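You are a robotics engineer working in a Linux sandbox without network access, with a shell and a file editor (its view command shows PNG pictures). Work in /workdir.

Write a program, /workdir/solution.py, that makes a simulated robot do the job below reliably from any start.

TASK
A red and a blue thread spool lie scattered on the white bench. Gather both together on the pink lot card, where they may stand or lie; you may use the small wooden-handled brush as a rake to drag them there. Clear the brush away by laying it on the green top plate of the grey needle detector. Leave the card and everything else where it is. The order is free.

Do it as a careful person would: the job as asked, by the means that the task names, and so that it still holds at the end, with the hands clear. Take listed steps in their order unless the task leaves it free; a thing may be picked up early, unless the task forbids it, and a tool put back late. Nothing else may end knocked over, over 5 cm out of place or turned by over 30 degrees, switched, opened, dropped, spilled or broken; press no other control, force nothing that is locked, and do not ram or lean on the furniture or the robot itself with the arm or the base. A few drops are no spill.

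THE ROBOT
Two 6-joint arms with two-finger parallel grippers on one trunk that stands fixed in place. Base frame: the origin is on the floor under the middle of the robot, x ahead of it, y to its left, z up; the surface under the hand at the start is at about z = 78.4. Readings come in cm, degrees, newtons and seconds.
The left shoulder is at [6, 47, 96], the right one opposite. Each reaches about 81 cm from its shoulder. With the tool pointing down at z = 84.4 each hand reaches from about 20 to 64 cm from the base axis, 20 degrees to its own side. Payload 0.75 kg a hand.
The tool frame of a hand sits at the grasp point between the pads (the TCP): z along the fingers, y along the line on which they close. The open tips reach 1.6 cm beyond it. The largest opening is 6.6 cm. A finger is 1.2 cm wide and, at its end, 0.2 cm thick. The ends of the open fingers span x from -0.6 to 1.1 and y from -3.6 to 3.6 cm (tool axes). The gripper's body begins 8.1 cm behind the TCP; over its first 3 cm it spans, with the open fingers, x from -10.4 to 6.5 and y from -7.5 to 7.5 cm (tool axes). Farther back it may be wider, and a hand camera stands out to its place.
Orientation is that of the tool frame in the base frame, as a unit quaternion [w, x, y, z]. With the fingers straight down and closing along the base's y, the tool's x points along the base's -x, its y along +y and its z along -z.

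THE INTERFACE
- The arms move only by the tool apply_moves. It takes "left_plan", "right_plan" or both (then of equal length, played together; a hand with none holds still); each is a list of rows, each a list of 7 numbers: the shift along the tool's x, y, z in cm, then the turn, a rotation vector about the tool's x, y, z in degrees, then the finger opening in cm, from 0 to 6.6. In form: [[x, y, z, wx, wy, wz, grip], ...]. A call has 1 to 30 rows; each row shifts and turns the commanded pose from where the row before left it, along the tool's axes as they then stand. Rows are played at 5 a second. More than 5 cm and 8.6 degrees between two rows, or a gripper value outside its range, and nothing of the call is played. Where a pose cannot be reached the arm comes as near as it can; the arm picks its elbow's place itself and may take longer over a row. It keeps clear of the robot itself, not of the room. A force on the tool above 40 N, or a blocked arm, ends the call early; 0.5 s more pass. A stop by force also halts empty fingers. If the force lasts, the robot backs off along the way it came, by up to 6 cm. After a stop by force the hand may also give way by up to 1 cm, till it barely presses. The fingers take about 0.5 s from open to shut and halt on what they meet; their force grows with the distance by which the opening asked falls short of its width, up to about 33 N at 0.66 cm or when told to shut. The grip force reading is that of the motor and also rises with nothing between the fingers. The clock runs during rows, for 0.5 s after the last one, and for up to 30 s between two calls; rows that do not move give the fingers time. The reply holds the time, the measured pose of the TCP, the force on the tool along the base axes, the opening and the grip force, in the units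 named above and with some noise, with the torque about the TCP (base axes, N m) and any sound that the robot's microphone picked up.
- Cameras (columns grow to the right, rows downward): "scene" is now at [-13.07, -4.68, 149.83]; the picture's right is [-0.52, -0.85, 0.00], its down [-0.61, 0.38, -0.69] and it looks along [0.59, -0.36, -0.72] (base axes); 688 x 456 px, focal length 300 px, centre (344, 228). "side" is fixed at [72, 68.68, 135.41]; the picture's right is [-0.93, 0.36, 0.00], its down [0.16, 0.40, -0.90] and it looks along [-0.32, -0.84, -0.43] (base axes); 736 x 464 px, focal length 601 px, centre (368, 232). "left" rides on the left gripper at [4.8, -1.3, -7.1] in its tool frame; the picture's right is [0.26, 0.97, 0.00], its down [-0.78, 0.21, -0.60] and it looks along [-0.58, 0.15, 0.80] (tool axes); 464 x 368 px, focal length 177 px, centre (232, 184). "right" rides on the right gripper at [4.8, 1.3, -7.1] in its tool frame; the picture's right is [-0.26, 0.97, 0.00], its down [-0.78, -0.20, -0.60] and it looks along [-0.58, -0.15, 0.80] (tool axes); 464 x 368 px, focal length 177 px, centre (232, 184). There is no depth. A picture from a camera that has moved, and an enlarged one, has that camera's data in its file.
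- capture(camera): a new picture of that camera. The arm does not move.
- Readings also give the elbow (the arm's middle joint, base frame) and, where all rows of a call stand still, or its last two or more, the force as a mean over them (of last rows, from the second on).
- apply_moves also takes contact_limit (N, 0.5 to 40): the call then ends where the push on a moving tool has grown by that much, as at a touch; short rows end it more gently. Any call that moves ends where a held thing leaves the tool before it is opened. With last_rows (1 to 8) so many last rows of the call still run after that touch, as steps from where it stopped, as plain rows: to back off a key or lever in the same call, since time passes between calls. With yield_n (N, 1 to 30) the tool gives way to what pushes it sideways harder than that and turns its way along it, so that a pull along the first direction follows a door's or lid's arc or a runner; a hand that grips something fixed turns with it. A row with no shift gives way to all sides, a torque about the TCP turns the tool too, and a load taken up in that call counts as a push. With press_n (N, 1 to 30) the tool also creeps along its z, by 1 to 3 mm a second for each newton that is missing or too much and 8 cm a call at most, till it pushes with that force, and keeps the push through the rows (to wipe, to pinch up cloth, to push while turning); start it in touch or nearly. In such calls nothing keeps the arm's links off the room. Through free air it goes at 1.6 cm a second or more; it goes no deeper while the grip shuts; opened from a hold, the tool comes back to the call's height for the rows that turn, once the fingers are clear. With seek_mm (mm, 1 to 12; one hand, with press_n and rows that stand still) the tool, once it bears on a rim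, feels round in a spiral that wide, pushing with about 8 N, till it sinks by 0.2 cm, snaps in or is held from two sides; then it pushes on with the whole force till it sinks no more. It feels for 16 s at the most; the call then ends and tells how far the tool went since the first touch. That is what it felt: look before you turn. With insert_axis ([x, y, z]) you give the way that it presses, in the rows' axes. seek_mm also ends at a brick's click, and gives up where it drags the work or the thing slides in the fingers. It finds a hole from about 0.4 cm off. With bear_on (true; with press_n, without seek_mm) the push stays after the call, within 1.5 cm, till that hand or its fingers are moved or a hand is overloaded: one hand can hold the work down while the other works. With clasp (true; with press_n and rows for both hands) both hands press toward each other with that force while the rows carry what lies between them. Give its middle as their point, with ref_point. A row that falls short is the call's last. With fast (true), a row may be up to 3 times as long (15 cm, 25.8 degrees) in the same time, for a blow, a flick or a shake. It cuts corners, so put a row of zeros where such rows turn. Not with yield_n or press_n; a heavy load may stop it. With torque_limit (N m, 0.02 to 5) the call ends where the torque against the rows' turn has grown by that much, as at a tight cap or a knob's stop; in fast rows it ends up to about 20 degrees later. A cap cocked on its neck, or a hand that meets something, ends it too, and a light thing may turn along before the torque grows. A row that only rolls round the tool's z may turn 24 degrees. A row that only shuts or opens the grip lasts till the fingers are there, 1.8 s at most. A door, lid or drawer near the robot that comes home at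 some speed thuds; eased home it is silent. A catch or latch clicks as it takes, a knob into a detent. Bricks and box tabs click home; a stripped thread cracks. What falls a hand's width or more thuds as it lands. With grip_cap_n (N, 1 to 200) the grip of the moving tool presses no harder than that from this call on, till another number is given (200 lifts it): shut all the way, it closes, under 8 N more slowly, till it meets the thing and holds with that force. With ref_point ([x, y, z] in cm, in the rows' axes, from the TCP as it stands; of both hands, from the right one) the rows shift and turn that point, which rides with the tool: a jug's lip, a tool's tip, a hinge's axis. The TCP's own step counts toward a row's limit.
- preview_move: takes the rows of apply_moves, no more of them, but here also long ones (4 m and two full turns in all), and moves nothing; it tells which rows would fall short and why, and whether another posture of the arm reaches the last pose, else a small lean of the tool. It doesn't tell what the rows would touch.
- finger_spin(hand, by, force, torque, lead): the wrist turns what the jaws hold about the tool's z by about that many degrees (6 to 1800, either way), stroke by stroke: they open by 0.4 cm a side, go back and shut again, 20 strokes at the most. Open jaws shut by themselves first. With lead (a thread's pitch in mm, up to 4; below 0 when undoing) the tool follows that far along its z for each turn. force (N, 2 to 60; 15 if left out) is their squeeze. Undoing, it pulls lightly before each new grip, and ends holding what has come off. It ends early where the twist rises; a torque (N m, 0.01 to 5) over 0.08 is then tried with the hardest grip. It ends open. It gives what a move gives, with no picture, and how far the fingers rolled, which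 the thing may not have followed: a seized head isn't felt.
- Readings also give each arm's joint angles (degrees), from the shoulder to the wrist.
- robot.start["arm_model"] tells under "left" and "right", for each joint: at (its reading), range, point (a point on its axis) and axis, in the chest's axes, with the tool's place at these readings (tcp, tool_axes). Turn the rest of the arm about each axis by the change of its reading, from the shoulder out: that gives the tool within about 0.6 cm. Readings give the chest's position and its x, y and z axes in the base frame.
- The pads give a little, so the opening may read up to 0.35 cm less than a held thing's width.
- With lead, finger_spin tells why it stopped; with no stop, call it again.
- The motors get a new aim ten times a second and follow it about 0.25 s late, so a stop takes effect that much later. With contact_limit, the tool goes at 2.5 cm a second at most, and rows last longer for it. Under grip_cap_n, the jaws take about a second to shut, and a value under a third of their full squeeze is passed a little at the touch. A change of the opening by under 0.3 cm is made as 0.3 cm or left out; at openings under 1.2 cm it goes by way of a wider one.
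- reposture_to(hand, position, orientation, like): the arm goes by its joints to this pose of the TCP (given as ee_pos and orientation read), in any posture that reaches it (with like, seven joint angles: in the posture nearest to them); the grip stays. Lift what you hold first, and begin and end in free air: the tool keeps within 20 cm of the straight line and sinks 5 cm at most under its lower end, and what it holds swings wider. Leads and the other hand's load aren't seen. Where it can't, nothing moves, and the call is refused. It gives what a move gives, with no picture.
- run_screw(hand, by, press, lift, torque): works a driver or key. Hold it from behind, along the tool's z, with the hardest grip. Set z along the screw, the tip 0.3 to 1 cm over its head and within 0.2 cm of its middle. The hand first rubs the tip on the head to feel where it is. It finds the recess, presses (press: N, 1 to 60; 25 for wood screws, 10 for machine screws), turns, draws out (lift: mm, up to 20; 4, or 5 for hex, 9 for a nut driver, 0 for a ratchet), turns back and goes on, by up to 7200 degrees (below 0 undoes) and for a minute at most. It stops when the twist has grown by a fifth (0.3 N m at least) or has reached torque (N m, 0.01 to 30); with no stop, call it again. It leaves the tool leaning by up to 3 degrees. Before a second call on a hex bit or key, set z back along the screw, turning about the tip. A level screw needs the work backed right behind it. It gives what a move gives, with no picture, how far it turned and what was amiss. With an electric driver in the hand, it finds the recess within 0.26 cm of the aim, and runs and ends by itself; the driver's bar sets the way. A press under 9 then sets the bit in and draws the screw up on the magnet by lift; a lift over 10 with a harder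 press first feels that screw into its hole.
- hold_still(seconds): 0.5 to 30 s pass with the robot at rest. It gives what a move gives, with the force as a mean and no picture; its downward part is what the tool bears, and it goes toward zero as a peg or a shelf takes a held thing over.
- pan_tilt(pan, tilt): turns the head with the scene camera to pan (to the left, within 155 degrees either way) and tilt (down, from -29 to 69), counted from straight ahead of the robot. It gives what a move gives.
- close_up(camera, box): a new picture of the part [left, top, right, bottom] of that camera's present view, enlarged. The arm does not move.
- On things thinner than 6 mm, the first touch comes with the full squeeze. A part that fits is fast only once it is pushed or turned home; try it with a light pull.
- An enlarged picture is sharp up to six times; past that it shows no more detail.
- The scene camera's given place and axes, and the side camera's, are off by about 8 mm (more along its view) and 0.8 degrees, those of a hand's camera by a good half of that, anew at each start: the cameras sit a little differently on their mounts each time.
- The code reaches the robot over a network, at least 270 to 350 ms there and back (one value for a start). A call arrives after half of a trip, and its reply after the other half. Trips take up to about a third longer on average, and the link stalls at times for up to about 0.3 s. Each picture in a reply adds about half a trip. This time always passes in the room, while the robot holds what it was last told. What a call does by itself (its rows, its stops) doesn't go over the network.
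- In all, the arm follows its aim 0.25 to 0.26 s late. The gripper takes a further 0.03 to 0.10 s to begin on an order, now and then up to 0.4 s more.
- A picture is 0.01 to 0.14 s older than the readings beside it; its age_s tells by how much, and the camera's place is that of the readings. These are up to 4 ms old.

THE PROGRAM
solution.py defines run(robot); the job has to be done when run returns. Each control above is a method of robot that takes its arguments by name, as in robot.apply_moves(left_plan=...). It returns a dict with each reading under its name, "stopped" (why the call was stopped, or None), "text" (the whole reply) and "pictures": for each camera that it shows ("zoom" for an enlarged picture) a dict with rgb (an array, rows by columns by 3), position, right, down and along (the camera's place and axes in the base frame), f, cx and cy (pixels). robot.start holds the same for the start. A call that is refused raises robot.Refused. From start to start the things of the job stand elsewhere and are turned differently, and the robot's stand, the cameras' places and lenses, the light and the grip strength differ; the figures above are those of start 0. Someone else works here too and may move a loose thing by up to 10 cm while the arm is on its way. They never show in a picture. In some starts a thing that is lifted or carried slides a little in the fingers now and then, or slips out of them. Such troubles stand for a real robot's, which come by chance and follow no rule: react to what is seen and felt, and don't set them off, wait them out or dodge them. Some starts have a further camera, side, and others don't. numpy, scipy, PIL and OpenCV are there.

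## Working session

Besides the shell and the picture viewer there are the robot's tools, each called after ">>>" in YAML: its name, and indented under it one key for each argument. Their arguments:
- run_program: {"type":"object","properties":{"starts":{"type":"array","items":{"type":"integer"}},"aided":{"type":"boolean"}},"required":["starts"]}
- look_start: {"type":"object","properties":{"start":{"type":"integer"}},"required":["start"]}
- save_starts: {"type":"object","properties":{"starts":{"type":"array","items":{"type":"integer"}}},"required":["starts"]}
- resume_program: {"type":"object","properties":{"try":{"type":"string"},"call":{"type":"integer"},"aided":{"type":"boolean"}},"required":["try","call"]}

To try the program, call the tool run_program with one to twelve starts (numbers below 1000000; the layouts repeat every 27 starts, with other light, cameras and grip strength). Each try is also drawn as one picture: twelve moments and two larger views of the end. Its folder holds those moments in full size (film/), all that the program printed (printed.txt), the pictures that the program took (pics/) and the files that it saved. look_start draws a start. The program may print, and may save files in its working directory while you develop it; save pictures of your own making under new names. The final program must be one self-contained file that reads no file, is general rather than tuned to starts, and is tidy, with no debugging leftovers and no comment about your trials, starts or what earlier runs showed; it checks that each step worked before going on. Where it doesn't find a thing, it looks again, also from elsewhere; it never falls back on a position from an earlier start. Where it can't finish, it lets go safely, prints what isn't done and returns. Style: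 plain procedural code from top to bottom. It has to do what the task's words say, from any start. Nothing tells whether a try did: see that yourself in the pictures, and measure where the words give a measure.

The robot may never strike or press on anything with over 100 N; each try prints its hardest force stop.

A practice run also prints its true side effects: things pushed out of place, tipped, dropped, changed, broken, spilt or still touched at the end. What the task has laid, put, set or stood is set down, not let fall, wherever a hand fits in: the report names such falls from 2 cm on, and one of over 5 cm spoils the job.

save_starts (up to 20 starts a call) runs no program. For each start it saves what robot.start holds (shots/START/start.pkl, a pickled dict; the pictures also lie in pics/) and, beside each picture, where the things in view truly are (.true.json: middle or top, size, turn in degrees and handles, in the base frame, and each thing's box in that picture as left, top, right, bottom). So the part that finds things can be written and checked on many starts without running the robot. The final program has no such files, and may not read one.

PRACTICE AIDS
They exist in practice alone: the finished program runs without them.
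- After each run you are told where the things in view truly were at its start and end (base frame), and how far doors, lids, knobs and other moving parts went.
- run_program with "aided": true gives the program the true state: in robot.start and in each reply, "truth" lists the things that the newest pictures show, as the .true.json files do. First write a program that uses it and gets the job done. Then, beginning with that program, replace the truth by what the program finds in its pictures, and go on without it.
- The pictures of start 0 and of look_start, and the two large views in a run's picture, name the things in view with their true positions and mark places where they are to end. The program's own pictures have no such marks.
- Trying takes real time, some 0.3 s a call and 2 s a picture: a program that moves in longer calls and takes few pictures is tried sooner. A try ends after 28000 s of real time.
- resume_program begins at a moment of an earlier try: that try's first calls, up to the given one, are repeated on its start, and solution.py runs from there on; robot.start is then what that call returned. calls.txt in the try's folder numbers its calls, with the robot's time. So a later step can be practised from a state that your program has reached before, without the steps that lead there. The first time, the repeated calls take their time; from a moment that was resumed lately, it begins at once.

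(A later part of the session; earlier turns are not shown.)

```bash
    for name, thing in world["things"].items():
        box = lattice(*[(-h - 0.3, h + 0.3) for h in HALF[KIND[name]]])
        known |= hull_mask(shape, project(picture, thing["at"] + box @ thing_axes(thing).T))
    clutter = morph(~(bare | masks["floor"] | morph(known, cv2.MORPH_DILATE, 3)), cv2.MORPH_OPEN, 3)
    clutter = ndimage.binary_fill_holes(morph(clutter, cv2.MORPH_CLOSE, 5)) & morph(clutter, cv2.MORPH_CLOSE, 11)
    columns = cells[:, :, None] + np.arange(18)[:, None] * UP
    heights = np.cumprod(sample(clutter, project(picture, columns)) > 0.5, 2).sum(2) * (world["inland"] > 1.5)
    leather = morph(sample(masks["wood"] & clutter, project(picture, cells)) > 0.5, cv2.MORPH_OPEN, 5)
    labels = ndimage.label(morph(heights > 0, cv2.MORPH_OPEN, 5))[0]
    boots = np.isin(labels, np.unique(labels[leather & (labels > 0)])) & morph(leather, cv2.MORPH_DILATE, 11)
    heights = np.where(morph(boots, cv2.MORPH_DILATE, 3), heights, np.minimum(heights, 6)).astype(float)
    heights[inset(cells, plate, DETECTOR_HALF) > 0] = DETECTOR_HEIGHT - 0.2
    heights[cells[..., 0] < DECK_FRONT] = DECK_TOP - world["bench_z"]
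    world["heights"] = heights


def map_clearance(world, moved):
    """Note the distance from each point over the bench to the nearest thing but the moved one."""
    heights = world["heights"].copy()
    for name in JOBS:
        if name != moved and name in world["things"]:
            points = placed_points(world["things"][name])
            footprint = hull_mask(heights.shape, (points[:, :2] - MAP_CORNER)[:, ::-1])
            heights[footprint] = np.maximum(heights[footprint], points[:, 2].max() - world["bench_z"])
    world["clearance"] = ndimage.distance_transform_edt(np.arange(MAP_SHAPE[2]) >= heights[..., None])


def clearance(world, positions, axes, points):
    """For each pose, the least distance from points that ride with it to anything on the bench."""
    moved = positions[..., None, :] + points @ np.swapaxes(axes, -1, -2)
    return map_value(world["clearance"], moved, world["bench_z"]).min(-1)


def hand_points(hand, gap):
    """Points on the fingers, the gripper's body, its cameras and the wrist, in tool axes."""
    inner = gap / 2
    half = np.vstack([lattice((-0.5, 0.5), [inner + 0.2], [1.6]), lattice((-0.8, 1.1), [inner + 0.9], [-0.5]),
                      lattice((-1.1, 1.8), [inner + 1.9], [-3]), lattice((-1.4, 2.4), (inner, inner + 3), [-5.5]),
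                      lattice((-2, 3.2), (0, 3.7, 7.5), (-8.1, -11)), lattice((-6, -10.4), [2.2], (-8.1, -12)),
                      lattice((-3, 3), [3], (-15, -19, -23)), [(-8, 2.2, -15)]])
    return np.vstack([half, half * (1, -1, 1), lattice([6.2], -SIDE[hand] * np.array([0.5, 2.3]), (-7, -8.3))])


# ---------------------------------------------------------------- planning

def grips(thing):
    """The ways to hold a thing: hand, lean, the tool's yaw and the TCP's place from the thing's own."""
    if thing["kind"] == "brush":
        leans = (0, 20, 35, 40, 45, 50)
        wood = turned(RESTS["brush"][thing["rest"]][0]) @ (0, 0, 0.8)
        on_side = abs(wood[1]) > 0.1
        holds = [(180, (2.6, 0, max(wood[2], -0.4)), 2.8 if on_side else 3.2, 0.0),
                 (0, (-2.8, wood[1], wood[2]), 1.2 if on_side else 1.8, 1.5)]
    elif thing["rest"] == "lying":
        leans, holds = (0, 10, 20, 30, 40, 50), [(turn, (0, 0, 0), 2.6, 0.0) for turn in (0, 180)]
    else:
        leans, holds = (0, 10, 20, 30, 40, 50), [(0, (0, 0, 0.35), 2.7, 0.0)]
    for hand in HANDS:
        for lean in leans:
            sin, cos = np.sin(np.radians(lean)), np.cos(np.radians(lean))
            for turn, aim, width, cost in holds:
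                spare = rest_height(thing) + aim[2] - 0.5 - 0.5 * sin
                short = np.clip(1.6 - spare / cos, 0.0, 1.6)
                yield {"hand": hand, "lean": lean, "turn": turn, "width": width,
                       "offset": aim - short * tool_axes(turn, lean)[:, 2],
                       "cost": cost + lean / 50 + 0.25 * max(lean - 45, 0)}


def grip_pose(grip, at, heading):
    """The TCP's pose while it holds a thing that has this middle and heading."""
    x, y, z = grip["offset"]
    return (at + x * direction(heading) + y * direction(heading + 90.0) + z * UP,
            tool_axes(heading + grip["turn"], grip["lean"]))


def beyond(value, easy, limit):
    """A cost that rises from 0 at easy to 4 at the limit, and is infinite past it."""
    share = np.maximum((value - easy) / (limit - easy), 0)
    return np.where(share > 1, np.inf, 4 * share**2)


def posture_cost(world, hand, position, axes):
    angles, wrist = joint_angles(hand, position + world["shift"][hand], axes)
    twist = np.maximum(np.abs(angles[..., 4]), np.abs(angles[..., 6]))
    return (beyond(np.linalg.norm(wrist, axis=-1), 57.0, 60.2) + beyond(np.hypot(wrist[..., 0], wrist[..., 1]), 22, 12)
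            + beyond(twist, 145, 168) + twist / 300 + beyond(angles[..., 5], 105, 120)
            + beyond(angles[..., 5], 15, 4))


def pose_costs(world, thing, grip, places, headings, gap):
    """The cost of holding the thing at rest at each of these places and headings."""
    position, axes = grip_pose(grip, places, headings)
    cost = posture_cost(world, grip["hand"], position, axes)
    ok = np.isfinite(cost)
    position, axes, points = position[ok], axes[ok], hand_points(grip["hand"], gap)
    worst, room = cost[ok], clearance(world, position, axes, points)
    for away in (position - 10 * axes[..., 2], position + 4 * UP):
        worst = np.maximum(worst, posture_cost(world, grip["hand"], away, axes))
        room = np.minimum(room, clearance(world, away, axes, points))
    cost[ok] = worst + 2 * beyond(room, 3.0, 0.3)
    return cost


def margins(thing, sheet, places, headings):
    """How far the whole thing would lie inside the card or plate."""
    points = places[:, None] + body_points(thing) @ np.swapaxes(turned(np.outer(headings, UP)), -1, -2)
    return inset(points, sheet).min(1)


def in_place(world, name):
    thing, sheet = world["things"].get(name), world["things"].get(GOAL[name])
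    if not thing or not sheet:
        return False
    margin = margins(thing, sheet, thing["at"][None], [thing["heading"]])[0]
    return margin > (-1.0 if name == "brush" else 0.3)


def with_headings(places):
    return np.repeat(places, len(HEADINGS), 0), np.tile(HEADINGS, len(places))


def goal_poses(world, name):
    """Places and headings on the thing's goal, each with a cost."""
    thing, sheet = world["things"][name], world["things"][GOAL[name]]
    if name == "brush":
        local = lattice(np.arange(-14, 15, 2), np.arange(-4, 4.1, 0.5), [rest_height(thing)])
    else:
        local = lattice(np.arange(-3.9, 4, 0.65), (-1.2, -0.6, 0, 0.6, 1.2), [rest_height(thing)])
    places, headings = with_headings(sheet["at"] + local @ thing_axes(sheet).T)
    margin = margins(thing, sheet, places, headings)
    if name == "brush":
        cost = 2 * beyond(margin, 3.5, -0.5)
    else:
        cost = beyond(margin, 2.4, 0.8) + np.repeat(0.5 * (np.abs(local[:, 0]) - 2.6)**2, len(HEADINGS))
    points = body_points(thing)
    room = clearance(world, places, turned(np.outer(headings, UP)), points[points[:, 2] > 0])
    cost = cost + beyond(room, 2.0, 0.4)
    return places[cost < 10], headings[cost < 10], cost[cost < 10]


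def stopover_poses(world, name):
    """Free places on the bench where the thing can be set down to be taken with another grip."""
    thing = world["things"][name]
    places = lattice(np.arange(26, 56, 4), np.arange(-60, 61, 4), [world["bench_z"] + rest_height(thing)])
    size = HALF[thing["kind"]].max()
    free = ((map_value(world["inland"], places) > size + 4)
            & (map_value(world["clearance"], places, places[0, 2]) > size + 3))
    if "card" in world["things"]:
        free &= inset(places, world["things"]["card"]) < -size - 1
    places, headings = with_headings(places[free])
    return places, headings, np.linalg.norm(places - thing["at"], axis=1) / 40


def plan_move(world, name):
    """The cheapest way to bring the thing to its goal, or to a stopover from which that is easy."""
    thing = world["things"][name]
    map_clearance(world, name)
    round_ = thing["kind"] == "spool" and thing["rest"] == "upright"
    skews = HEADINGS - thing["heading"] if round_ else np.array([0.0, -8.0, 8.0])
    goals, options = goal_poses(world, name), []
    for grip in grips(thing):
        grip["release"] = min(grip["width"] + 2.4, OPEN)
        take = pose_costs(world, thing, grip, np.tile(thing["at"], (len(skews), 1)), thing["heading"] + skews, OPEN)
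        take += (0 if round_ else np.abs(skews) / 8) + 1.5 * world["failed"].count((name, grip["hand"], grip["lean"]))
        put = goals[2] + pose_costs(world, thing, grip, goals[0], goals[1], grip["release"])
        options.append((dict(grip, skew=skews[take.argmin()]), take.min() + grip["cost"], put))

    def cheapest(poses, put_costs, onto):
        plans = [{"cost": take + put.min(), "grip": grip, "onto": onto,
                  "at": poses[0][put.argmin()], "heading": poses[1][put.argmin()]}
                 for (grip, take, _), put in zip(options, put_costs) if len(put)]
        return min(plans, key=lambda plan: plan["cost"], default={"cost": np.inf})

    plan = cheapest(goals, [put for _, _, put in options], GOAL[name])
    least = min(grip["cost"] + put.min(initial=np.inf) for grip, _, put in options)
    if plan["cost"] > least + 5:
        stops = stopover_poses(world, name)
        there = [pose_costs(world, thing, grip, stops[0], stops[1], OPEN) for grip, _, _ in options]
        onward = np.min([cost + grip["cost"] + put.min(initial=np.inf)
                         for cost, (grip, _, put) in zip(there, options)], 0)
        if round_:
            onward = np.repeat(onward.reshape(-1, len(HEADINGS)).min(1), len(HEADINGS))
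        stopover = cheapest(stops, [cost + stops[2] + onward + 4 for cost in there], None)
        plan = min(plan, stopover, key=lambda option: option["cost"])
    return plan if np.isfinite(plan["cost"]) else None


def carrying_path(world, thing, grip, start, end):
    """Poses from one (position, yaw) to another that keep the held thing low but clear of all else."""
    hand = grip["hand"]
    share = np.linspace(0, 1, 4 + int(np.linalg.norm(end[0] - start[0]) / 2.5))
    line = start[0] + np.outer(share, end[0] - start[0])
    outward = np.degrees(np.arctan2(*(line - SHOULDER[hand]).T[1::-1]))
    yaws = outward + np.interp(share, (0, 1), (wrapped(start[1] - outward[0]), wrapped(end[1] - outward[-1])))
    axes = tool_axes(yaws, grip["lean"])
    held = (body_points(thing) - grip["offset"]) @ tool_axes(grip["turn"], grip["lean"])
    points = np.vstack([hand_points(hand, grip["width"]), held])
    levels = min(start[0][2], end[0][2]) + np.arange(22.0)
    trials = line[:, None] * (1, 1, 0) + levels[:, None] * UP
    room = clearance(world, trials - world["shift"][hand], axes[:, None], points)
    heights = levels[(room >= np.minimum(room.max(1, keepdims=True), 2.8)).argmax(1)]
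    heights[[0, -1]] = start[0][2], end[0][2]
    apart = np.linalg.norm((line[:, None] - line)[..., :2], axis=-1)
    line[1:-1, 2] = (heights - 1.2 * apart).max(1)[1:-1]
    return list(zip(line, axes))


# ---------------------------------------------------------------- moving

def play(robot, world, hand, poses, step=2.5, **options):
    """Command the tool along these poses. False if the move was stopped."""
    position, axes = world["aim"][hand]
    rows = []
    for next_position, next_axes in poses:
        turn = Rotation.from_matrix(axes.T @ next_axes).as_rotvec(degrees=True)
        count = 1 + int(max(np.linalg.norm(next_position - position) / step, np.linalg.norm(turn) / 7))
        for _ in range(count):
            shift = axes.T @ (next_position - position) / count
            rows.append([float(v) for v in (*shift, *(turn / count), world["grip"][hand])])
            axes = axes @ turned(turn / count)
        position = next_position
    for first in range(0, len(rows), 30):
        world["reading"] = robot.apply_moves(**{hand + "_plan": rows[first:first + 30]}, **options)
        if world["reading"]["stopped"]:
            print("    stop:", world["reading"]["stopped"][:90], world["reading"][hand + "_wrist_force"])  #DBG
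            world["aim"][hand] = hand_pose(world, hand)
            return False
    world["aim"][hand] = position, axes
    return True


def steer(robot, world, hand, position, axes=None, step=2.0, **options):
    """Move the command by as much as the tool is read to be off this pose."""
    (aim, aim_axes), (now, now_axes) = world["aim"][hand], hand_pose(world, hand)
    target = aim + position - now, aim_axes if axes is None else axes @ now_axes.T @ aim_axes
    return play(robot, world, hand, [target, target], step, **options)


def set_fingers(robot, world, hand, *gaps):
    """Open or shut the fingers through these openings; give the opening that they reach."""
    world["grip"][hand] = gaps[-1]
    rows = [[0, 0, 0, 0, 0, 0, float(gap)] for gap in gaps + gaps[-1:] * 3]
    world["reading"] = robot.apply_moves(**{hand + "_plan": rows})
    return world["reading"][hand + "_finger_gap"]


def swing(robot, world, hand, position, axes):
    """Go to a pose through free air, by the joints. False if the arm did not get there."""
    x, y, z, w = Rotation.from_matrix(axes).as_quat().tolist()
    try:
        world["reading"] = robot.reposture_to(hand=hand, position=position.tolist(), orientation=[w, x, y, z],
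                                              like=joint_angles(hand, position, axes)[0].tolist())
    except robot.Refused as refusal:
        print(f"The {hand} arm could not move: {refusal}")
        return False
    world["aim"][hand] = hand_pose(world, hand) if world["reading"]["stopped"] else (position, axes)
    return not world["reading"]["stopped"]


def raised(world, hand, position, axes):
    """The pose that results when the shoulder lifts the whole arm above everything on the bench."""
    hinge = direction(-SIDE[hand] * joint_angles(hand, position, axes)[0][0] - 90.0)
    for angle in range(0, 42, 2):
        lift = turned(angle * hinge)
        lifted = SHOULDER[hand] + lift @ (position - SHOULDER[hand])
        if lifted[2] > world["bench_z"] + 24:
            break
    return lifted, lift @ axes


def park(robot, world, hand, place=PARKS[0]):
    """Lift the arm and take it out of the head camera's view."""
    if hand_pose(world, hand)[0][2] < world["bench_z"] + 20:
        swing(robot, world, hand, *raised(world, hand, *hand_pose(world, hand)))
    pose = np.multiply(place, (1, SIDE[hand], 1)), tool_axes(0.0, 0.0)
    return swing(robot, world, hand, *pose) or play(robot, world, hand, [pose])


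def calibrate(robot, world, hand):
    """Once for each hand, find from its fingertips where its camera really sits."""
    if hand not in world["mount_error"]:
        picture = take_picture(robot, world, hand)
        error = find_mount_error(picture, *hand_pose(world, hand), world["reading"][hand + "_finger_gap"])
        print("    mount", error)  #DBG
        if error is not None:
            world["mount_error"][hand] = error


def holding(world, grip):
    return abs(world["reading"][grip["hand"] + "_finger_gap"] - grip["width"] + 0.2) < 0.75


def let_go(robot, world, hand, gap=OPEN):
    """Open the fingers gently and draw them back along themselves."""
    now = world["reading"][hand + "_finger_gap"]
    set_fingers(robot, world, hand, min(now + 0.3, OPEN), min(now + 0.8, OPEN), max(gap, min(now + 1.5, OPEN)))
    position, axes = hand_pose(world, hand)
    steer(robot, world, hand, position + SAG * UP - 9 * axes[:, 2], step=1.5)


def pick_up(robot, world, name, grip):
    """Close in on the thing by the hand camera and grip it. Gives its middle and heading, or None."""
    hand, thing = grip["hand"], world["things"][name]
    seen = dict(thing, at=thing["at"] + world["shift"][hand])
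    position, axes = grip_pose(grip, seen["at"], thing["heading"] + grip["skew"])
    hover = position - 10 * axes[:, 2]
    if not (swing(robot, world, hand, *raised(world, hand, hover, axes))
            and swing(robot, world, hand, hover + 3 * UP, axes)):
        return None
    world["grip"][hand] = OPEN
    steer(robot, world, hand, hover, axes)
    set_fingers(robot, world, hand, OPEN)
    allowed = 3.5 + sum(entry[0] == name for entry in world["failed"])
    for look, stand_off in enumerate((7.0, 4.5, 0.0) if name == "brush" else (6.5, 4.0, 2.0, 0.0)):
        calibrate(robot, world, hand)
        last, seen = seen, look_closely(robot, world, hand, name, seen["at"], 1.5 if look else 4.0, seen)
        print("    look", seen and (seen["rest"], seen["at"].round(2), round(seen["heading"]), round(seen["score"], 2)), "tcp", hand_pose(world, hand)[0])  #DBG
        if not seen or seen["rest"] != thing["rest"] or np.linalg.norm(seen["at"] - last["at"]) > allowed:
            print(f"The {name} is not where it was seen.")
            steer(robot, world, hand, hand_pose(world, hand)[0] + 6 * UP)
            return None
        if thing["kind"] == "spool" and thing["rest"] == "upright":
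            seen["heading"] = thing["heading"]
        elif thing["kind"] == "spool":
            seen["heading"] = thing["heading"] + wrapped(2 * (seen["heading"] - thing["heading"])) / 2
        position, axes = grip_pose(grip, seen["at"], seen["heading"] + grip["skew"])
        if (abs(wrapped(seen["heading"] - thing["heading"])) > 15
                or not steer(robot, world, hand, position - stand_off * axes[:, 2], axes, 0.5, contact_limit=22)):
            print(f"The way to the {name} is not clear.")
            let_go(robot, world, hand)
            return None
    for _ in range(3):
        print("    off", ((hand_pose(world, hand)[0] - position) @ axes).round(2))  #DBG
        if np.linalg.norm(hand_pose(world, hand)[0] - position) > 0.25:
            steer(robot, world, hand, position)
        else:  #DBG
            break  #DBG
    world["shift"][hand] = np.clip(seen["at"] - thing["at"], -3, 3)
    set_fingers(robot, world, hand, grip["width"] + 1.6, grip["width"] + 0.8, grip["width"], 0.0)
    print("    gap", world["reading"][hand + "_finger_gap"], "shift", world["shift"][hand].round(2), np.round(world["reading"][hand + "_joint angles"]))  #DBG
    if not holding(world, grip):
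        print(f"The fingers missed the {name}.")
        let_go(robot, world, hand)
        return None
    return seen["at"] + hand_pose(world, hand)[0] - position, seen["heading"] + grip["skew"]


def lower(robot, world, hand, position, axes):
    """Bring what is held down to about this pose, until it is felt to bear on what is beneath."""
    for height in (3.0, 1.4):
        if hand_pose(world, hand)[0][2] > position[2] + height:
            steer(robot, world, hand, position + height * UP, axes, 1.0)
    for _ in range(6):
        before = hand_pose(world, hand)[0]
        arrived = steer(robot, world, hand, np.array([*before[:2], position[2] - 1.8]), step=0.25, contact_limit=4)
        now = hand_pose(world, hand)[0]
        print("    lower", (before - position).round(2), (now - position).round(2), arrived)  #DBG
        if arrived or now[2] < position[2] + 0.3 or before[2] - now[2] < 0.04:
            break


def put_down(robot, world, name, plan, taken_at, taken_heading):
    """Carry the held thing to its planned place, set it down and let go. False if it was lost."""
    grip, thing, hand = plan["grip"], world["things"][name], plan["grip"]["hand"]
    at, heading = plan["at"] + world["shift"][hand], plan["heading"]
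    start = grip_pose(grip, taken_at, taken_heading)[0] + 2.5 * UP
    look_out = 4.0 * UP - 9.0 * direction(heading + grip["turn"]) * (plan["onto"] == "plate")
    end = grip_pose(grip, at, heading)[0] + look_out
    path = carrying_path(world, thing, grip, (start, taken_heading + grip["turn"]), (end, heading + grip["turn"]))
    print("    path z", np.round([p[2] - start[2] + 2.5 for p, _ in path]))  #DBG
    arrived = play(robot, world, hand, [(position + SAG * UP, axes) for position, axes in path])
    print("    carried", (hand_pose(world, hand)[0] - end).round(2), world["reading"][hand + "_finger_gap"], np.round(world["reading"][hand + "_joint angles"]))  #DBG
    if not arrived:
        set_fingers(robot, world, hand, 0.0)
    if world["reading"][hand + "_finger_gap"] < 0.5:
        print(f"The {name} slipped from the fingers.")
        steer(robot, world, hand, hand_pose(world, hand)[0] + 8 * UP)
        return False
    if not arrived:
        print(f"The way with the {name} was blocked.")
        position, axes = hand_pose(world, hand)
        position[2] = support_z(world, position) + world["shift"][hand][2] + rest_height(thing) + grip["offset"][2]
    else:
        if plan["onto"]:
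            sheet = world["things"][plan["onto"]]
            expected = dict(sheet, at=sheet["at"] + world["shift"][hand])
            seen = look_closely(robot, world, hand, plan["onto"], expected["at"], 3.0, expected)
            print("    sheet", seen and ((seen["at"] - expected["at"]).round(2), round(seen["heading"] - sheet["heading"]), round(seen["score"], 2)))  #DBG
            if seen and np.linalg.norm(seen["at"] - expected["at"]) < 3.5:
                turn = wrapped(2 * (seen["heading"] - sheet["heading"])) / 2
                at = seen["at"] + turned(turn * UP) @ (plan["at"] - sheet["at"])
        position, axes = grip_pose(grip, at, heading)
        steer(robot, world, hand, position + 4.5 * UP, axes)
    lower(robot, world, hand, position, axes)
    let_go(robot, world, hand, grip["release"])
    return arrived


# ---------------------------------------------------------------- the job

def run(robot):
    world = {"reading": robot.start, "bench_z": ROUGH_BENCH_Z, "things": {}, "failed": [],
             "mount": {}, "mount_error": {}, "grip": {hand: OPEN for hand in HANDS},
             "shift": {hand: np.zeros(3) for hand in HANDS}}
    world["aim"] = {hand: hand_pose(world, hand) for hand in HANDS}
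    for hand in HANDS:
        park(robot, world, hand)
    if not find_bench(robot, world):
        print("Not done: the needle detector was not found, and nothing was moved.")
        return

    survey(robot, world)
    for _ in range(MAX_ROUNDS):
        waiting = [name for name in JOBS if name in world["things"] and GOAL[name] in world["things"]
                   and not in_place(world, name)]
        waiting.sort(key=lambda name: sum(entry[0] == name for entry in world["failed"]) // 3)
        plans = ((name, plan_move(world, name)) for name in waiting)
        name, plan = next(((name, plan) for name, plan in plans if plan), (None, None))
        if not plan:
            break
        grip = plan["grip"]
        print(f"Moving the {name} onto the {plan['onto'] or 'bench'} with the {grip['hand']} hand.")
        print("   ", {k: (np.round(v, 1).tolist() if not isinstance(v, str) else v) for k, v in grip.items()}, plan["at"].round(1), plan["heading"], "cost %.1f" % plan["cost"], "t", world["reading"]["time"])  #DBG
        taken = pick_up(robot, world, name, grip)
        if not (taken and put_down(robot, world, name, plan, *taken)):
            world["failed"].append((name, grip["hand"], grip["lean"]))
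        park(robot, world, grip["hand"])
        survey(robot, world)

    undone = [name for name in JOBS if not in_place(world, name)]
    for name in undone:
        print(f"Not done: the {name} is not seen on the {GOAL[name]}.")
    if not undone:
        print("Done: both spools are on the card and the brush lies on the plate.")
E
cat > dev/t_mount.py <<'E'
import sys,pickle,time; sys.path.insert(0,'.'); sys.path.insert(0,'dev')
from solution import *
import base
np.set_printoptions(suppress=True,precision=2,linewidth=200)
for h in HANDS:
    L=[]
    for s in range(40):
        d=pickle.load(open(f'shots/{s}/start.pkl','rb')); w={'reading':d}
        t=time.time(); e=find_mount_error(with_masks(d['pictures'][h]),*hand_pose(w,h),6.6)
        if e is not None: L.append(e)
    L=np.array(L); print(h,len(L),L.mean(0),L.std(0),L.min(0),L.max(0),time.time()-t, joint_angles(h,*hand_pose(w,h))[0],d[h+'_joint angles'])
for d in('runs/004_start6','runs/004_start10','runs/004_start14'):
    log,tips=pickle.load(open(d+'/log.pkl','rb'))
    print(*[find_mount_error(with_masks(e['pic']),*base.pose(e['r'],e['h']),6.6) for e in log])
E
python3 dev/t_mount.py
```

```text
left 40 [-0.17 -0.2  -0.32] [0.37 0.27 0.47] [-0.94 -0.67 -1.17] [0.97 0.56 0.64] 0.08070921897888184 [53.86 26.2  -0.   62.33  0.12 92.27 53.75] [53.9, 26.3, 0.0, 62.2, 0.1, 92.4, 53.7]
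right 39 [-0.07 -0.13 -0.16] [0.3  0.32 0.49] [-0.6  -0.75 -1.31] [0.6  0.49 0.67] 0.07210803031921387 [39.23  2.41  0.   80.01  0.02 98.16 39.35] [39.2, 2.6, 0.0, 79.8, 0.1, 98.3, 39.2]
[-0.26 -0.71  0.45] [-0.26 -0.64  0.45] [-0.26 -0.67  0.44] [-0.3  -0.67  0.41] [-0.26 -0.71  0.41] [-0.26 -0.68  0.41] [-0.26 -0.71  0.37] [-0.26 -0.71  0.37] [-0.26 -0.67  0.44]
[-0.6   0.08 -0.  ] [-0.64  0.11  0.04] [-0.6   0.04 -0.  ] [-0.68  0.08  0.01] [-0.64  0.04  0.01] [-0.64  0.04 -0.03] None [-0.6   0.07 -0.  ] [-0.64  0.11  0.04]
[ 0.41  0.11 -0.74] [ 0.41  0.15 -0.78] [ 0.41  0.11 -0.74] [ 0.41  0.08 -0.75] [ 0.41  0.07 -0.74] [ 0.41  0.11 -0.86] [ 0.41  0.11 -0.82] None [ 0.45  0.11 -0.79]
```

```bash
cd /workdir && wc -l solution.py && sed -n 1,420p solution.py
```

```text
919 solution.py
"""Gather two thread spools on the lot card and lay the brush on the needle detector.

The program goes in rounds. In each, it parks the arms, surveys the bench with the head
camera, and moves one thing that is not yet in its place. The hand camera, calibrated on
the fingertips, guides each grasp and each setting down. It ends when a survey shows
everything in place. Lengths are in cm, angles in degrees.
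"""
import cv2
import numpy as np
from scipy import ndimage
from scipy.optimize import least_squares
from scipy.spatial.transform import Rotation

UP = np.array([0.0, 0.0, 1.0])
MAX_ROUNDS = 16

# The robot.
HANDS = ("left", "right")
SIDE = {"left": 1, "right": -1}
SHOULDER = {"left": np.array([6.0, 47.0, 96.0]), "right": np.array([6.0, -47.0, 96.0])}
UPPER_ARM, FOREARM, WRIST_TO_TCP, ELBOW_CRANK = 30.59, 30.0, 19.97, 11.3
DECK_FRONT, DECK_TOP = 19.0, 83.5
OPEN = 6.6
SAG = 1.5
PARKS = ((30.0, 43.0, 118.0), (20.0, 24.0, 116.0))

# The things. Each way of resting has a turn of the thing's own axes and a height of its middle.
ROUGH_BENCH_Z = 78.0
JOBS = ("brush", "red spool", "blue spool")
KIND = {"brush": "brush", "red spool": "spool", "blue spool": "spool", "card": "card", "plate": "plate"}
COLOUR = {"brush": "wood", "red spool": "red", "blue spool": "blue", "card": "pink", "plate": "green"}
GOAL = {"brush": "plate", "red spool": "card", "blue spool": "card"}
HALF = {"spool": np.array([1.4, 1.4, 2.15]), "brush": np.array([8.0, 1.6, 1.4]),
        "card": np.array([6.35, 3.8, 0.0]), "plate": np.array([19.0, 9.5, 0.0])}
RESTS = {"spool": {"upright": ((0, 0, 0), 2.15), "lying": ((0, 90, 0), 1.4)},
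         "brush": {"upright": ((0, 0, 0), 1.4), "on its back": ((180, 0, 0), 1.4),
                   "on its left": ((-90, 0, 0), 1.6), "on its right": ((90, 0, 0), 1.6)},
         "card": {"upright": ((0, 0, 0), 0.0)},
         "plate": {"upright": ((0, 0, 0), 0.0)}}
BLOB_AREA = {"spool": (0.4, 14.0), "brush": (5.0, 75.0), "card": (5.0, 130.0), "plate": (40.0, 900.0)}
DETECTOR_HALF, DETECTOR_HEIGHT = np.array([21.0, 12.8]), 8.1

# The map of the bench, in cells of 1 cm, and the headings that plans choose from.
MAP_CORNER, MAP_SHAPE = np.array([0.0, -105.0]), (106, 216, 32)
HEADINGS = np.arange(-180.0, 180.0, 10.0)


# ---------------------------------------------------------------- geometry

def turned(rotation_vector):
    return Rotation.from_rotvec(np.asarray(rotation_vector, float), degrees=True).as_matrix()


def direction(heading):
    angle = np.radians(heading)
    return np.stack([np.cos(angle), np.sin(angle), 0 * angle], -1)


def wrapped(angle):
    return (angle + 180.0) % 360.0 - 180.0


def lattice(*axes):
    return np.stack(np.meshgrid(*axes, indexing="ij"), -1).reshape(-1, len(axes)).astype(float)


def tool_axes(yaw, lean):
    """The tool points down, swung up by lean toward the heading yaw; the fingers close level."""
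    ahead, across = direction(yaw), direction(yaw + 90.0)
    sin, cos = np.sin(np.radians(lean)), np.cos(np.radians(lean))
    return np.stack([-cos * ahead - sin * UP, across, sin * ahead - cos * UP], -1)


def thing_axes(thing):
    return turned(thing["heading"] * UP) @ turned(RESTS[thing["kind"]][thing["rest"]][0])


def rest_height(thing):
    return RESTS[thing["kind"]][thing["rest"]][1]


def body_points(thing):
    """Points on a spool or the brush, from its middle, as it rests at heading 0."""
    if thing["kind"] == "spool":
        points = np.vstack([1.4 * direction(np.arange(0, 360, 45)) + z * UP for z in (-2.15, 0, 2.15)])
    else:
        points = np.vstack([lattice((0.6, 4, 7.8), (-1.5, 1.5), (-1.4, 1.4)),
                            lattice((-8, -4), (-1, 1), (0.2, 1.4))])
    return points @ turned(RESTS[thing["kind"]][thing["rest"]][0]).T


def placed_points(thing):
    return thing["at"] + body_points(thing) @ turned(thing["heading"] * UP).T


def inset(points, sheet, half=None):
    """How far points lie inside the outline of the card or plate, seen from above."""
    half = HALF[sheet["kind"]][:2] if half is None else half
    local = (points - sheet["at"]) @ turned(sheet["heading"] * UP)
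    return (half - np.abs(local[..., :2])).min(-1)


def box_distance(a, b):
    return np.hypot(np.maximum(a, 0), np.maximum(b, 0)) + np.minimum(np.maximum(a, b), 0)


def part_distances(kind, points):
    """Signed distances, in the thing's own axes, to its wood and to its thread or bristles."""
    x, y, z = np.moveaxis(points, -1, 0)
    if kind == "spool":
        radius = np.hypot(x, y)
        return (box_distance(radius - 1.4, np.abs(np.abs(z) - 1.95) - 0.18),
                box_distance(radius - 1.24, np.abs(z) - 1.8))
    half_width = np.interp(x, [-8, -1.3, 0.6], [1.0, 0.85, 1.6])
    corner = np.where(x > 0, 1.3, 0.4)
    outline = box_distance(np.abs(x) - 8 + corner, np.abs(y) - half_width + corner) - corner
    tufts = box_distance(np.abs(x - 4.2) - 3.2, np.abs(y) - 1.3)
    return (box_distance(outline + 0.35, np.abs(z - 0.8) - 0.25) - 0.35,
            box_distance(tufts, np.abs(z + 0.6) - 0.8))


def joint_angles(hand, position, axes):
    """Joint readings for TCP poses (elbow up), and the wrist's place from the shoulder."""
    wrist = position - WRIST_TO_TCP * axes[..., 2] - SHOULDER[hand]
    span = np.clip(np.linalg.norm(wrist, axis=-1), 1.0, UPPER_ARM + FOREARM - 0.01)
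    waist = np.degrees(np.arctan2(wrist[..., 1], wrist[..., 0]))
    slope = np.arctan2(np.hypot(wrist[..., 0], wrist[..., 1]), wrist[..., 2])
    upper = np.degrees(slope - np.arccos((UPPER_ARM**2 + span**2 - FOREARM**2) / (2 * UPPER_ARM * span)))
    fore = np.degrees(slope + np.arccos((FOREARM**2 + span**2 - UPPER_ARM**2) / (2 * FOREARM * span)))
    rest = np.swapaxes(tool_axes(waist, 180.0 - np.asarray(fore)[..., None]), -1, -2) @ axes
    roll = np.degrees(np.arctan2(rest[..., 1, 2], rest[..., 0, 2]))
    bend = np.degrees(np.arccos(np.clip(rest[..., 2, 2], -1, 1)))
    spin = np.degrees(np.arctan2(rest[..., 2, 1], -rest[..., 2, 0]))
    mirror = -SIDE[hand]
    angles = [mirror * waist, upper - ELBOW_CRANK, 0 * waist, fore - upper + ELBOW_CRANK,
              mirror * roll, bend, mirror * spin]
    return np.stack(angles, -1), wrist


# ---------------------------------------------------------------- pictures

def project(picture, points):
    offset = points - picture["position"]
    depth = np.maximum(offset @ picture["along"], 0.1)
    return np.stack([picture["cx"] - 0.5 + picture["f"] * (offset @ picture["right"]) / depth,
                     picture["cy"] - 0.5 + picture["f"] * (offset @ picture["down"]) / depth], -1)


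def rays(picture, pixels):
    u, v = np.moveaxis(np.asarray(pixels, float) + 0.5, -1, 0)
    ray = (picture["f"] * picture["along"] + np.multiply.outer(u - picture["cx"], picture["right"])
           + np.multiply.outer(v - picture["cy"], picture["down"]))
    return ray / np.linalg.norm(ray, axis=-1, keepdims=True)


def on_level(picture, pixels, z):
    ray = rays(picture, pixels)
    return picture["position"] + ray * (z - picture["position"][2]) / np.minimum(ray[..., 2:], -0.01)


def sample(image, pixels, outside=0):
    return ndimage.map_coordinates(image.astype(np.float32), [pixels[..., 1], pixels[..., 0]],
                                   order=1, cval=outside)


def morph(mask, operation, size):
    kernel = cv2.getStructuringElement(cv2.MORPH_ELLIPSE, (size, size))
    return cv2.morphologyEx(mask.astype(np.uint8), operation, kernel) > 0


def pixels_of(mask, most=10**9):
    pixels = np.argwhere(mask)[:, ::-1]
    return pixels[np.linspace(0, len(pixels) - 1, min(len(pixels), most)).astype(int)]


def hull_mask(shape, pixels):
    hull = cv2.convexHull(np.round(pixels).astype(np.int32))
    return cv2.fillConvexPoly(np.zeros(shape, np.uint8), hull, 1) > 0


def with_masks(picture):
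    """The picture with a mask for each colour, judged against the bench's white."""
    rgb = cv2.GaussianBlur(picture["rgb"].astype(np.float32), (0, 0), 0.8)
    least = rgb.min(2)
    low, high = np.percentile(least, [88, 98])
    white = np.median(rgb[(least >= low) & (least <= high)], 0) + 0.01
    hue, saturation, value = np.moveaxis(cv2.cvtColor(rgb / white, cv2.COLOR_RGB2HSV), -1, 0)

    def band(first, last, palest, deepest, darkest):
        return (((hue - first) % 360 <= (last - first) % 360) & (saturation > palest)
                & (saturation < deepest) & (value > darkest))

    masks = {"red": band(340, 12, 0.38, 1.1, 0.15), "blue": band(213, 240, 0.3, 1.1, 0.15),
             "wood": band(12, 46, 0.23, 0.8, 0.25), "pink": band(315, 8, 0.065, 0.3, 0.55),
             "green": band(145, 188, 0.15, 0.6, 0.22), "floor": band(190, 213, 0.35, 1.1, 0.2),
             "pale": (saturation < 0.21) & (value > 0.45), "dark": value < 0.35}
    return dict(picture, masks=masks, value=value)


def hand_pose(world, hand):
    w, x, y, z = world["reading"][hand + "_orientation"]
    return np.array(world["reading"][hand + "_ee_pos"]), Rotation.from_quat([x, y, z, w]).as_matrix()


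def take_picture(robot, world, camera, at=None, radius=None):
    """A camera's whole view, or a close-up that holds a ball of this radius round a point."""
    position, axes = hand_pose(world, camera) if camera in HANDS else (np.zeros(3), np.eye(3))
    if at is None:
        picture = robot.capture(camera=camera)["pictures"][camera]
        mount = {key: axes.T @ picture[key] for key in ("right", "down", "along")}
        world["mount"][camera] = dict(picture, position=axes.T @ (picture["position"] - position), **mount)
    else:
        mount = world["mount"][camera]
        size = np.array(mount["rgb"].shape[1::-1])
        ball = np.vstack([np.eye(3), -np.eye(3), lattice(*[(-0.58, 0.58)] * 3)])
        pixels = project(mount, (at + radius * ball - position) @ axes).clip(0, size)
        half = size / 2 * np.clip((np.ptp(pixels, axis=0) / size).max(), 1 / 6, 0.98)
        middle = np.clip((pixels.min(0) + pixels.max(0)) / 2, half, size - half)
        box = [int(v) for v in (*(middle - half), *(middle + half))]
        picture = robot.close_up(camera=camera, box=box)["pictures"]["zoom"]
    mount_error = world["mount_error"].get(camera, np.zeros(3))
    return with_masks(dict(picture, position=picture["position"] + axes @ mount_error))


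def find_mount_error(picture, position, axes, gap):
    """The shift of a hand camera (tool axes) that lays the fingertips' edges on their image."""
    grey = cv2.GaussianBlur(np.minimum(picture["value"], 0.8), (0, 0), 1.0)
    points, normals = [], []
    for side in (1, -1):
        inner = gap / 2 + 0.1
        edges = np.array([[(1.04, inner + 0.74, -0.4), (0.52, inner + 0.15, 1.6)],
                          [(0.52, inner, 1.6), (-0.52, inner, 1.6)],
                          [(-0.52, inner, 1.6), (-0.78, inner, -0.4)]]) * (1, side, 1)
        for ends in position + edges @ axes.T:
            du, dv = np.diff(project(picture, ends), axis=0)[0]
            points += list(np.linspace(ends[0], ends[1], 10)[1:-1])
            normals += [side * np.array([-dv, du]) / np.hypot(du, dv)] * 8
    points, normals = np.array(points), 1.5 * np.array(normals)
    error = np.zeros(3)
    for reach, count in ((1.8, 25), (0.2, 11)):
        trials = error + lattice(*[np.linspace(-reach, reach, count)] * 3)
        pixels = project(picture, points - (trials @ axes.T)[:, None])
        contrast = sample(grey, pixels + normals) - sample(grey, pixels - normals)
        best = contrast.sum(1).argmax()
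        error = trials[best]
    return error if contrast[best].reshape(6, 8).mean(1).min() > 0.08 else None


# ---------------------------------------------------------------- finding things

def support_z(world, point):
    plate = world["things"].get("plate")
    on_detector = plate is not None and inset(point, plate, DETECTOR_HALF) > 0
    return world["bench_z"] + DETECTOR_HEIGHT * on_detector


def blobs(world, picture, name, z=None):
    """Patches of the thing's colour and size: where each would be, and its mask; likeliest first."""
    kind = KIND[name]
    mask = picture["masks"][COLOUR[name]]
    if kind in ("card", "plate"):
        mask = morph(morph(mask, cv2.MORPH_OPEN, 3), cv2.MORPH_CLOSE, 9)
    count, labels, stats, centres = cv2.connectedComponentsWithStats(mask.astype(np.uint8))
    found = []
    for label in 1 + np.flatnonzero(stats[1:, 4] >= 6):
        if z is None:
            height = RESTS[kind]["upright"][1]
            at = on_level(picture, centres[label], world["bench_z"] + DETECTOR_HEIGHT + height)
            if kind != "plate":
                at = on_level(picture, centres[label], support_z(world, at) + height)
        else:
            at = on_level(picture, centres[label], z)
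        offset = at - picture["position"]
        area = stats[label, 4] * abs(offset @ picture["along"])**3 / np.linalg.norm(offset) / picture["f"]**2
        reach = min(np.linalg.norm(at - SHOULDER[hand]) for hand in HANDS)
        if BLOB_AREA[kind][0] < area < BLOB_AREA[kind][1] and at[0] > 10 and reach < 78 + HALF[kind][0]:
            blob = labels == label
            rim = morph(blob, cv2.MORPH_DILATE, 9) & ~blob
            found.append((area * picture["masks"]["pale"][rim].mean() * picture["value"][blob].mean()**3, at, blob))
    return [(at, blob) for _, at, blob in sorted(found, key=lambda entry: -entry[0])]


def silhouette(picture, name, at, blob):
    """The whole thing round a patch of its colour, and its edge against the background."""
    masks, kind = picture["masks"], KIND[name]
    scale = picture["f"] / abs((at - picture["position"]) @ picture["along"])
    if kind in ("card", "plate"):
        region = hull_mask(blob.shape, pixels_of(blob))
        edge_zone = morph(blob, cv2.MORPH_DILATE, 5)
        behind = morph(masks["pale"] & ~masks[COLOUR[name]] & ~region, cv2.MORPH_OPEN, 3)
    else:
        region = morph(masks["wood"] | masks[COLOUR[name]], cv2.MORPH_CLOSE, 2 * int(0.15 * scale) + 3)
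        region = morph(region, cv2.MORPH_OPEN, 2 * int(min(0.2 * scale, 7)) + 1)
        if kind == "spool":
            region &= hull_mask(blob.shape, project(picture, at + lattice(*[(-2.4, 2.4)] * 3)))
        labels = ndimage.label(region)[0]
        region = np.isin(labels, np.unique(labels[blob & region]))
        edge_zone = True
        behind = morph((masks["pale"] | masks["green"] | masks["floor"]) & ~region, cv2.MORPH_OPEN, 3)
    edge = morph(region, cv2.MORPH_GRADIENT, 3) & edge_zone & morph(behind, cv2.MORPH_DILATE, 5)
    return region, pixels_of(edge, 160)


def ray_misses(kind, eye, ray):
    """By how much rays from the eye (in the thing's own axes) pass outside the thing's outline."""
    if kind in ("card", "plate"):
        steep = np.maximum(-ray[:, 2], 0.02)
        hits = eye + ray * (eye[2] / steep)[:, None]
        return (np.abs(hits[:, :2]) - HALF[kind][:2]).max(1) * steep
    depth, reach = -ray @ eye, np.linalg.norm(HALF[kind])
    for count in (21, 9):
        depths = depth[:, None] + np.linspace(-reach, reach, count)
        wood, other = part_distances(kind, eye + ray[:, None] * depths[..., None])
        distance = np.minimum(wood, other) if kind == "spool" else wood
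        depth, reach = depths[np.arange(len(ray)), distance.argmin(1)], 1.6 * reach / count
    return distance.min(1)


def likeness(picture, name, region, at, axes):
    """The share of the thing's face, at this pose, that shows the colour it should."""
    masks, kind = picture["masks"], KIND[name]
    size = np.array(region.shape[::-1])
    corners = project(picture, at + lattice(*[(-h, h) for h in HALF[kind]]) @ axes.T).clip(0, size - 1)
    pixels = lattice(*np.linspace(corners.min(0), corners.max(0), 45).T).astype(int)
    eye, ray = (picture["position"] - at) @ axes, rays(picture, pixels) @ axes
    inside = ray_misses(kind, eye, ray) < -0.03
    ray, index = ray[inside], (pixels[inside, 1], pixels[inside, 0])
    if kind in ("card", "plate"):
        right, counted = region[index], (region | masks["pale"])[index]
    else:
        depths = (-ray @ eye)[:, None] + np.linalg.norm(HALF[kind]) * np.linspace(-1, 1, 80)
        wood, other = part_distances(kind, eye + ray[:, None] * depths[..., None])
        first = np.arange(len(ray)), (np.minimum(wood, other) < 0.03).argmax(1)
        on_wood = wood[first] < other[first]
        if kind == "spool":
            right = np.where(on_wood, masks["wood"][index], masks[COLOUR[name]][index])
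            counted = right | ~masks["dark"][index]
        else:
            right = np.where(on_wood, masks["wood"][index], masks["dark"][index])
            counted = np.ones(len(ray), bool)
    return right.sum() / max(counted.sum(), 30)


def fit_pose(picture, name, region, edge, guess):
    """Move the thing's model from a guess until its outline lies on the edge; give it a score."""
    kind, start_axes, ray = KIND[name], thing_axes(guess), rays(picture, edge)
    noise = 0.04 + 0.8 * np.linalg.norm(guess["at"] - picture["position"]) / picture["f"]
    leeway = np.array([3.0, 3.0, 1.0, 2.0, 2.0, 20.0]) / 3

    def misses(change):
        axes = turned(change[3:]) @ start_axes
        return ray_misses(kind, (picture["position"] - guess["at"] - change[:3]) @ axes, ray @ axes) / noise

    def residuals(change, softness):
        miss = misses(change) / softness
        return np.concatenate([np.sign(miss) * np.sqrt(np.log1p(miss**2)), change / leeway])

    change = np.full(6, 0.01)
    for softness in (8.0, 1.0):
        change = least_squares(residuals, change, args=(softness,), x_scale=leeway, ftol=1e-4, max_nfev=30).x
    at, axes = guess["at"] + change[:3], turned(change[3:]) @ start_axes
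    score = np.sqrt(np.mean(np.abs(misses(change)) < 2)) * likeness(picture, name, region, at, axes)
    return dict(guess, at=at, heading=wrapped(guess["heading"] + change[5]), score=score)


def guesses(picture, name, at, region):
    """The ways in which the thing may rest so as to fill this region."""
    kind = KIND[name]
    spread = on_level(picture, pixels_of(region, 3000), at[2] + 0.8 * (kind == "brush"))
    middle, (length, width), heading = cv2.minAreaRect(spread[:, :2].astype(np.float32))
    heading += 90 * (width > length)
    for rest, (_, height) in RESTS[kind].items():
        turns = {"spool": (0,) if rest == "upright" else (0, 45, 90, 135), "brush": (0, 180)}.get(kind, (0, 90))
        z = at[2] - RESTS[kind]["upright"][1] + height
        place = on_level(picture, project(picture, np.array([*middle, at[2]])), z)
        for turn in turns:
            yield {"kind": kind, "rest": rest, "at": place, "heading": heading + turn}


def recognise(picture, name, at, blob, expected=None):
    """The thing's pose if this patch of colour is the thing, else None."""
    region, edge = silhouette(picture, name, at, blob)
    if len(edge) < 30:
        return None
    best = {"score": 0.0}
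    for guess in ([expected] if expected else []) + list(guesses(picture, name, at, region)):
        best = max(best, fit_pose(picture, name, region, edge, guess), key=lambda fit: fit["score"])
        if best["score"] > 0.85:
            break
    return best if best["score"] > 0.55 else None


def look_closely(robot, world, camera, name, at, slack, expected=None):
    """Find the thing in a close-up, within about slack of a place."""
    radius = np.linalg.norm(HALF[KIND[name]]) + slack
    picture = take_picture(robot, world, camera, at, radius)
    near = [patch for patch in blobs(world, picture, name, at[2]) if np.linalg.norm(patch[0] - at) < radius]
    for place, blob in near[:3]:
        thing = recognise(picture, name, place, blob, expected)
        if thing:
            return thing
    return None


def search(robot, world, camera, picture, names):
    """Look for these things in a picture, and note each one that a close-up confirms."""
    for name in names:
        for at, _ in blobs(world, picture, name)[:3]:
            thing = look_closely(robot, world, camera, name, at, 3.0)
            if thing:
                base = at[2] - RESTS[thing["kind"]]["upright"][1]
                place = on_level(picture, project(picture, thing["at"]), base + rest_height(thing))
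                world["things"][name] = dict(thing, at=place, seen_z=thing["at"][2])
                break


def missing(world):
    return [name for name in ("card",) + JOBS if name not in world["things"]]
```

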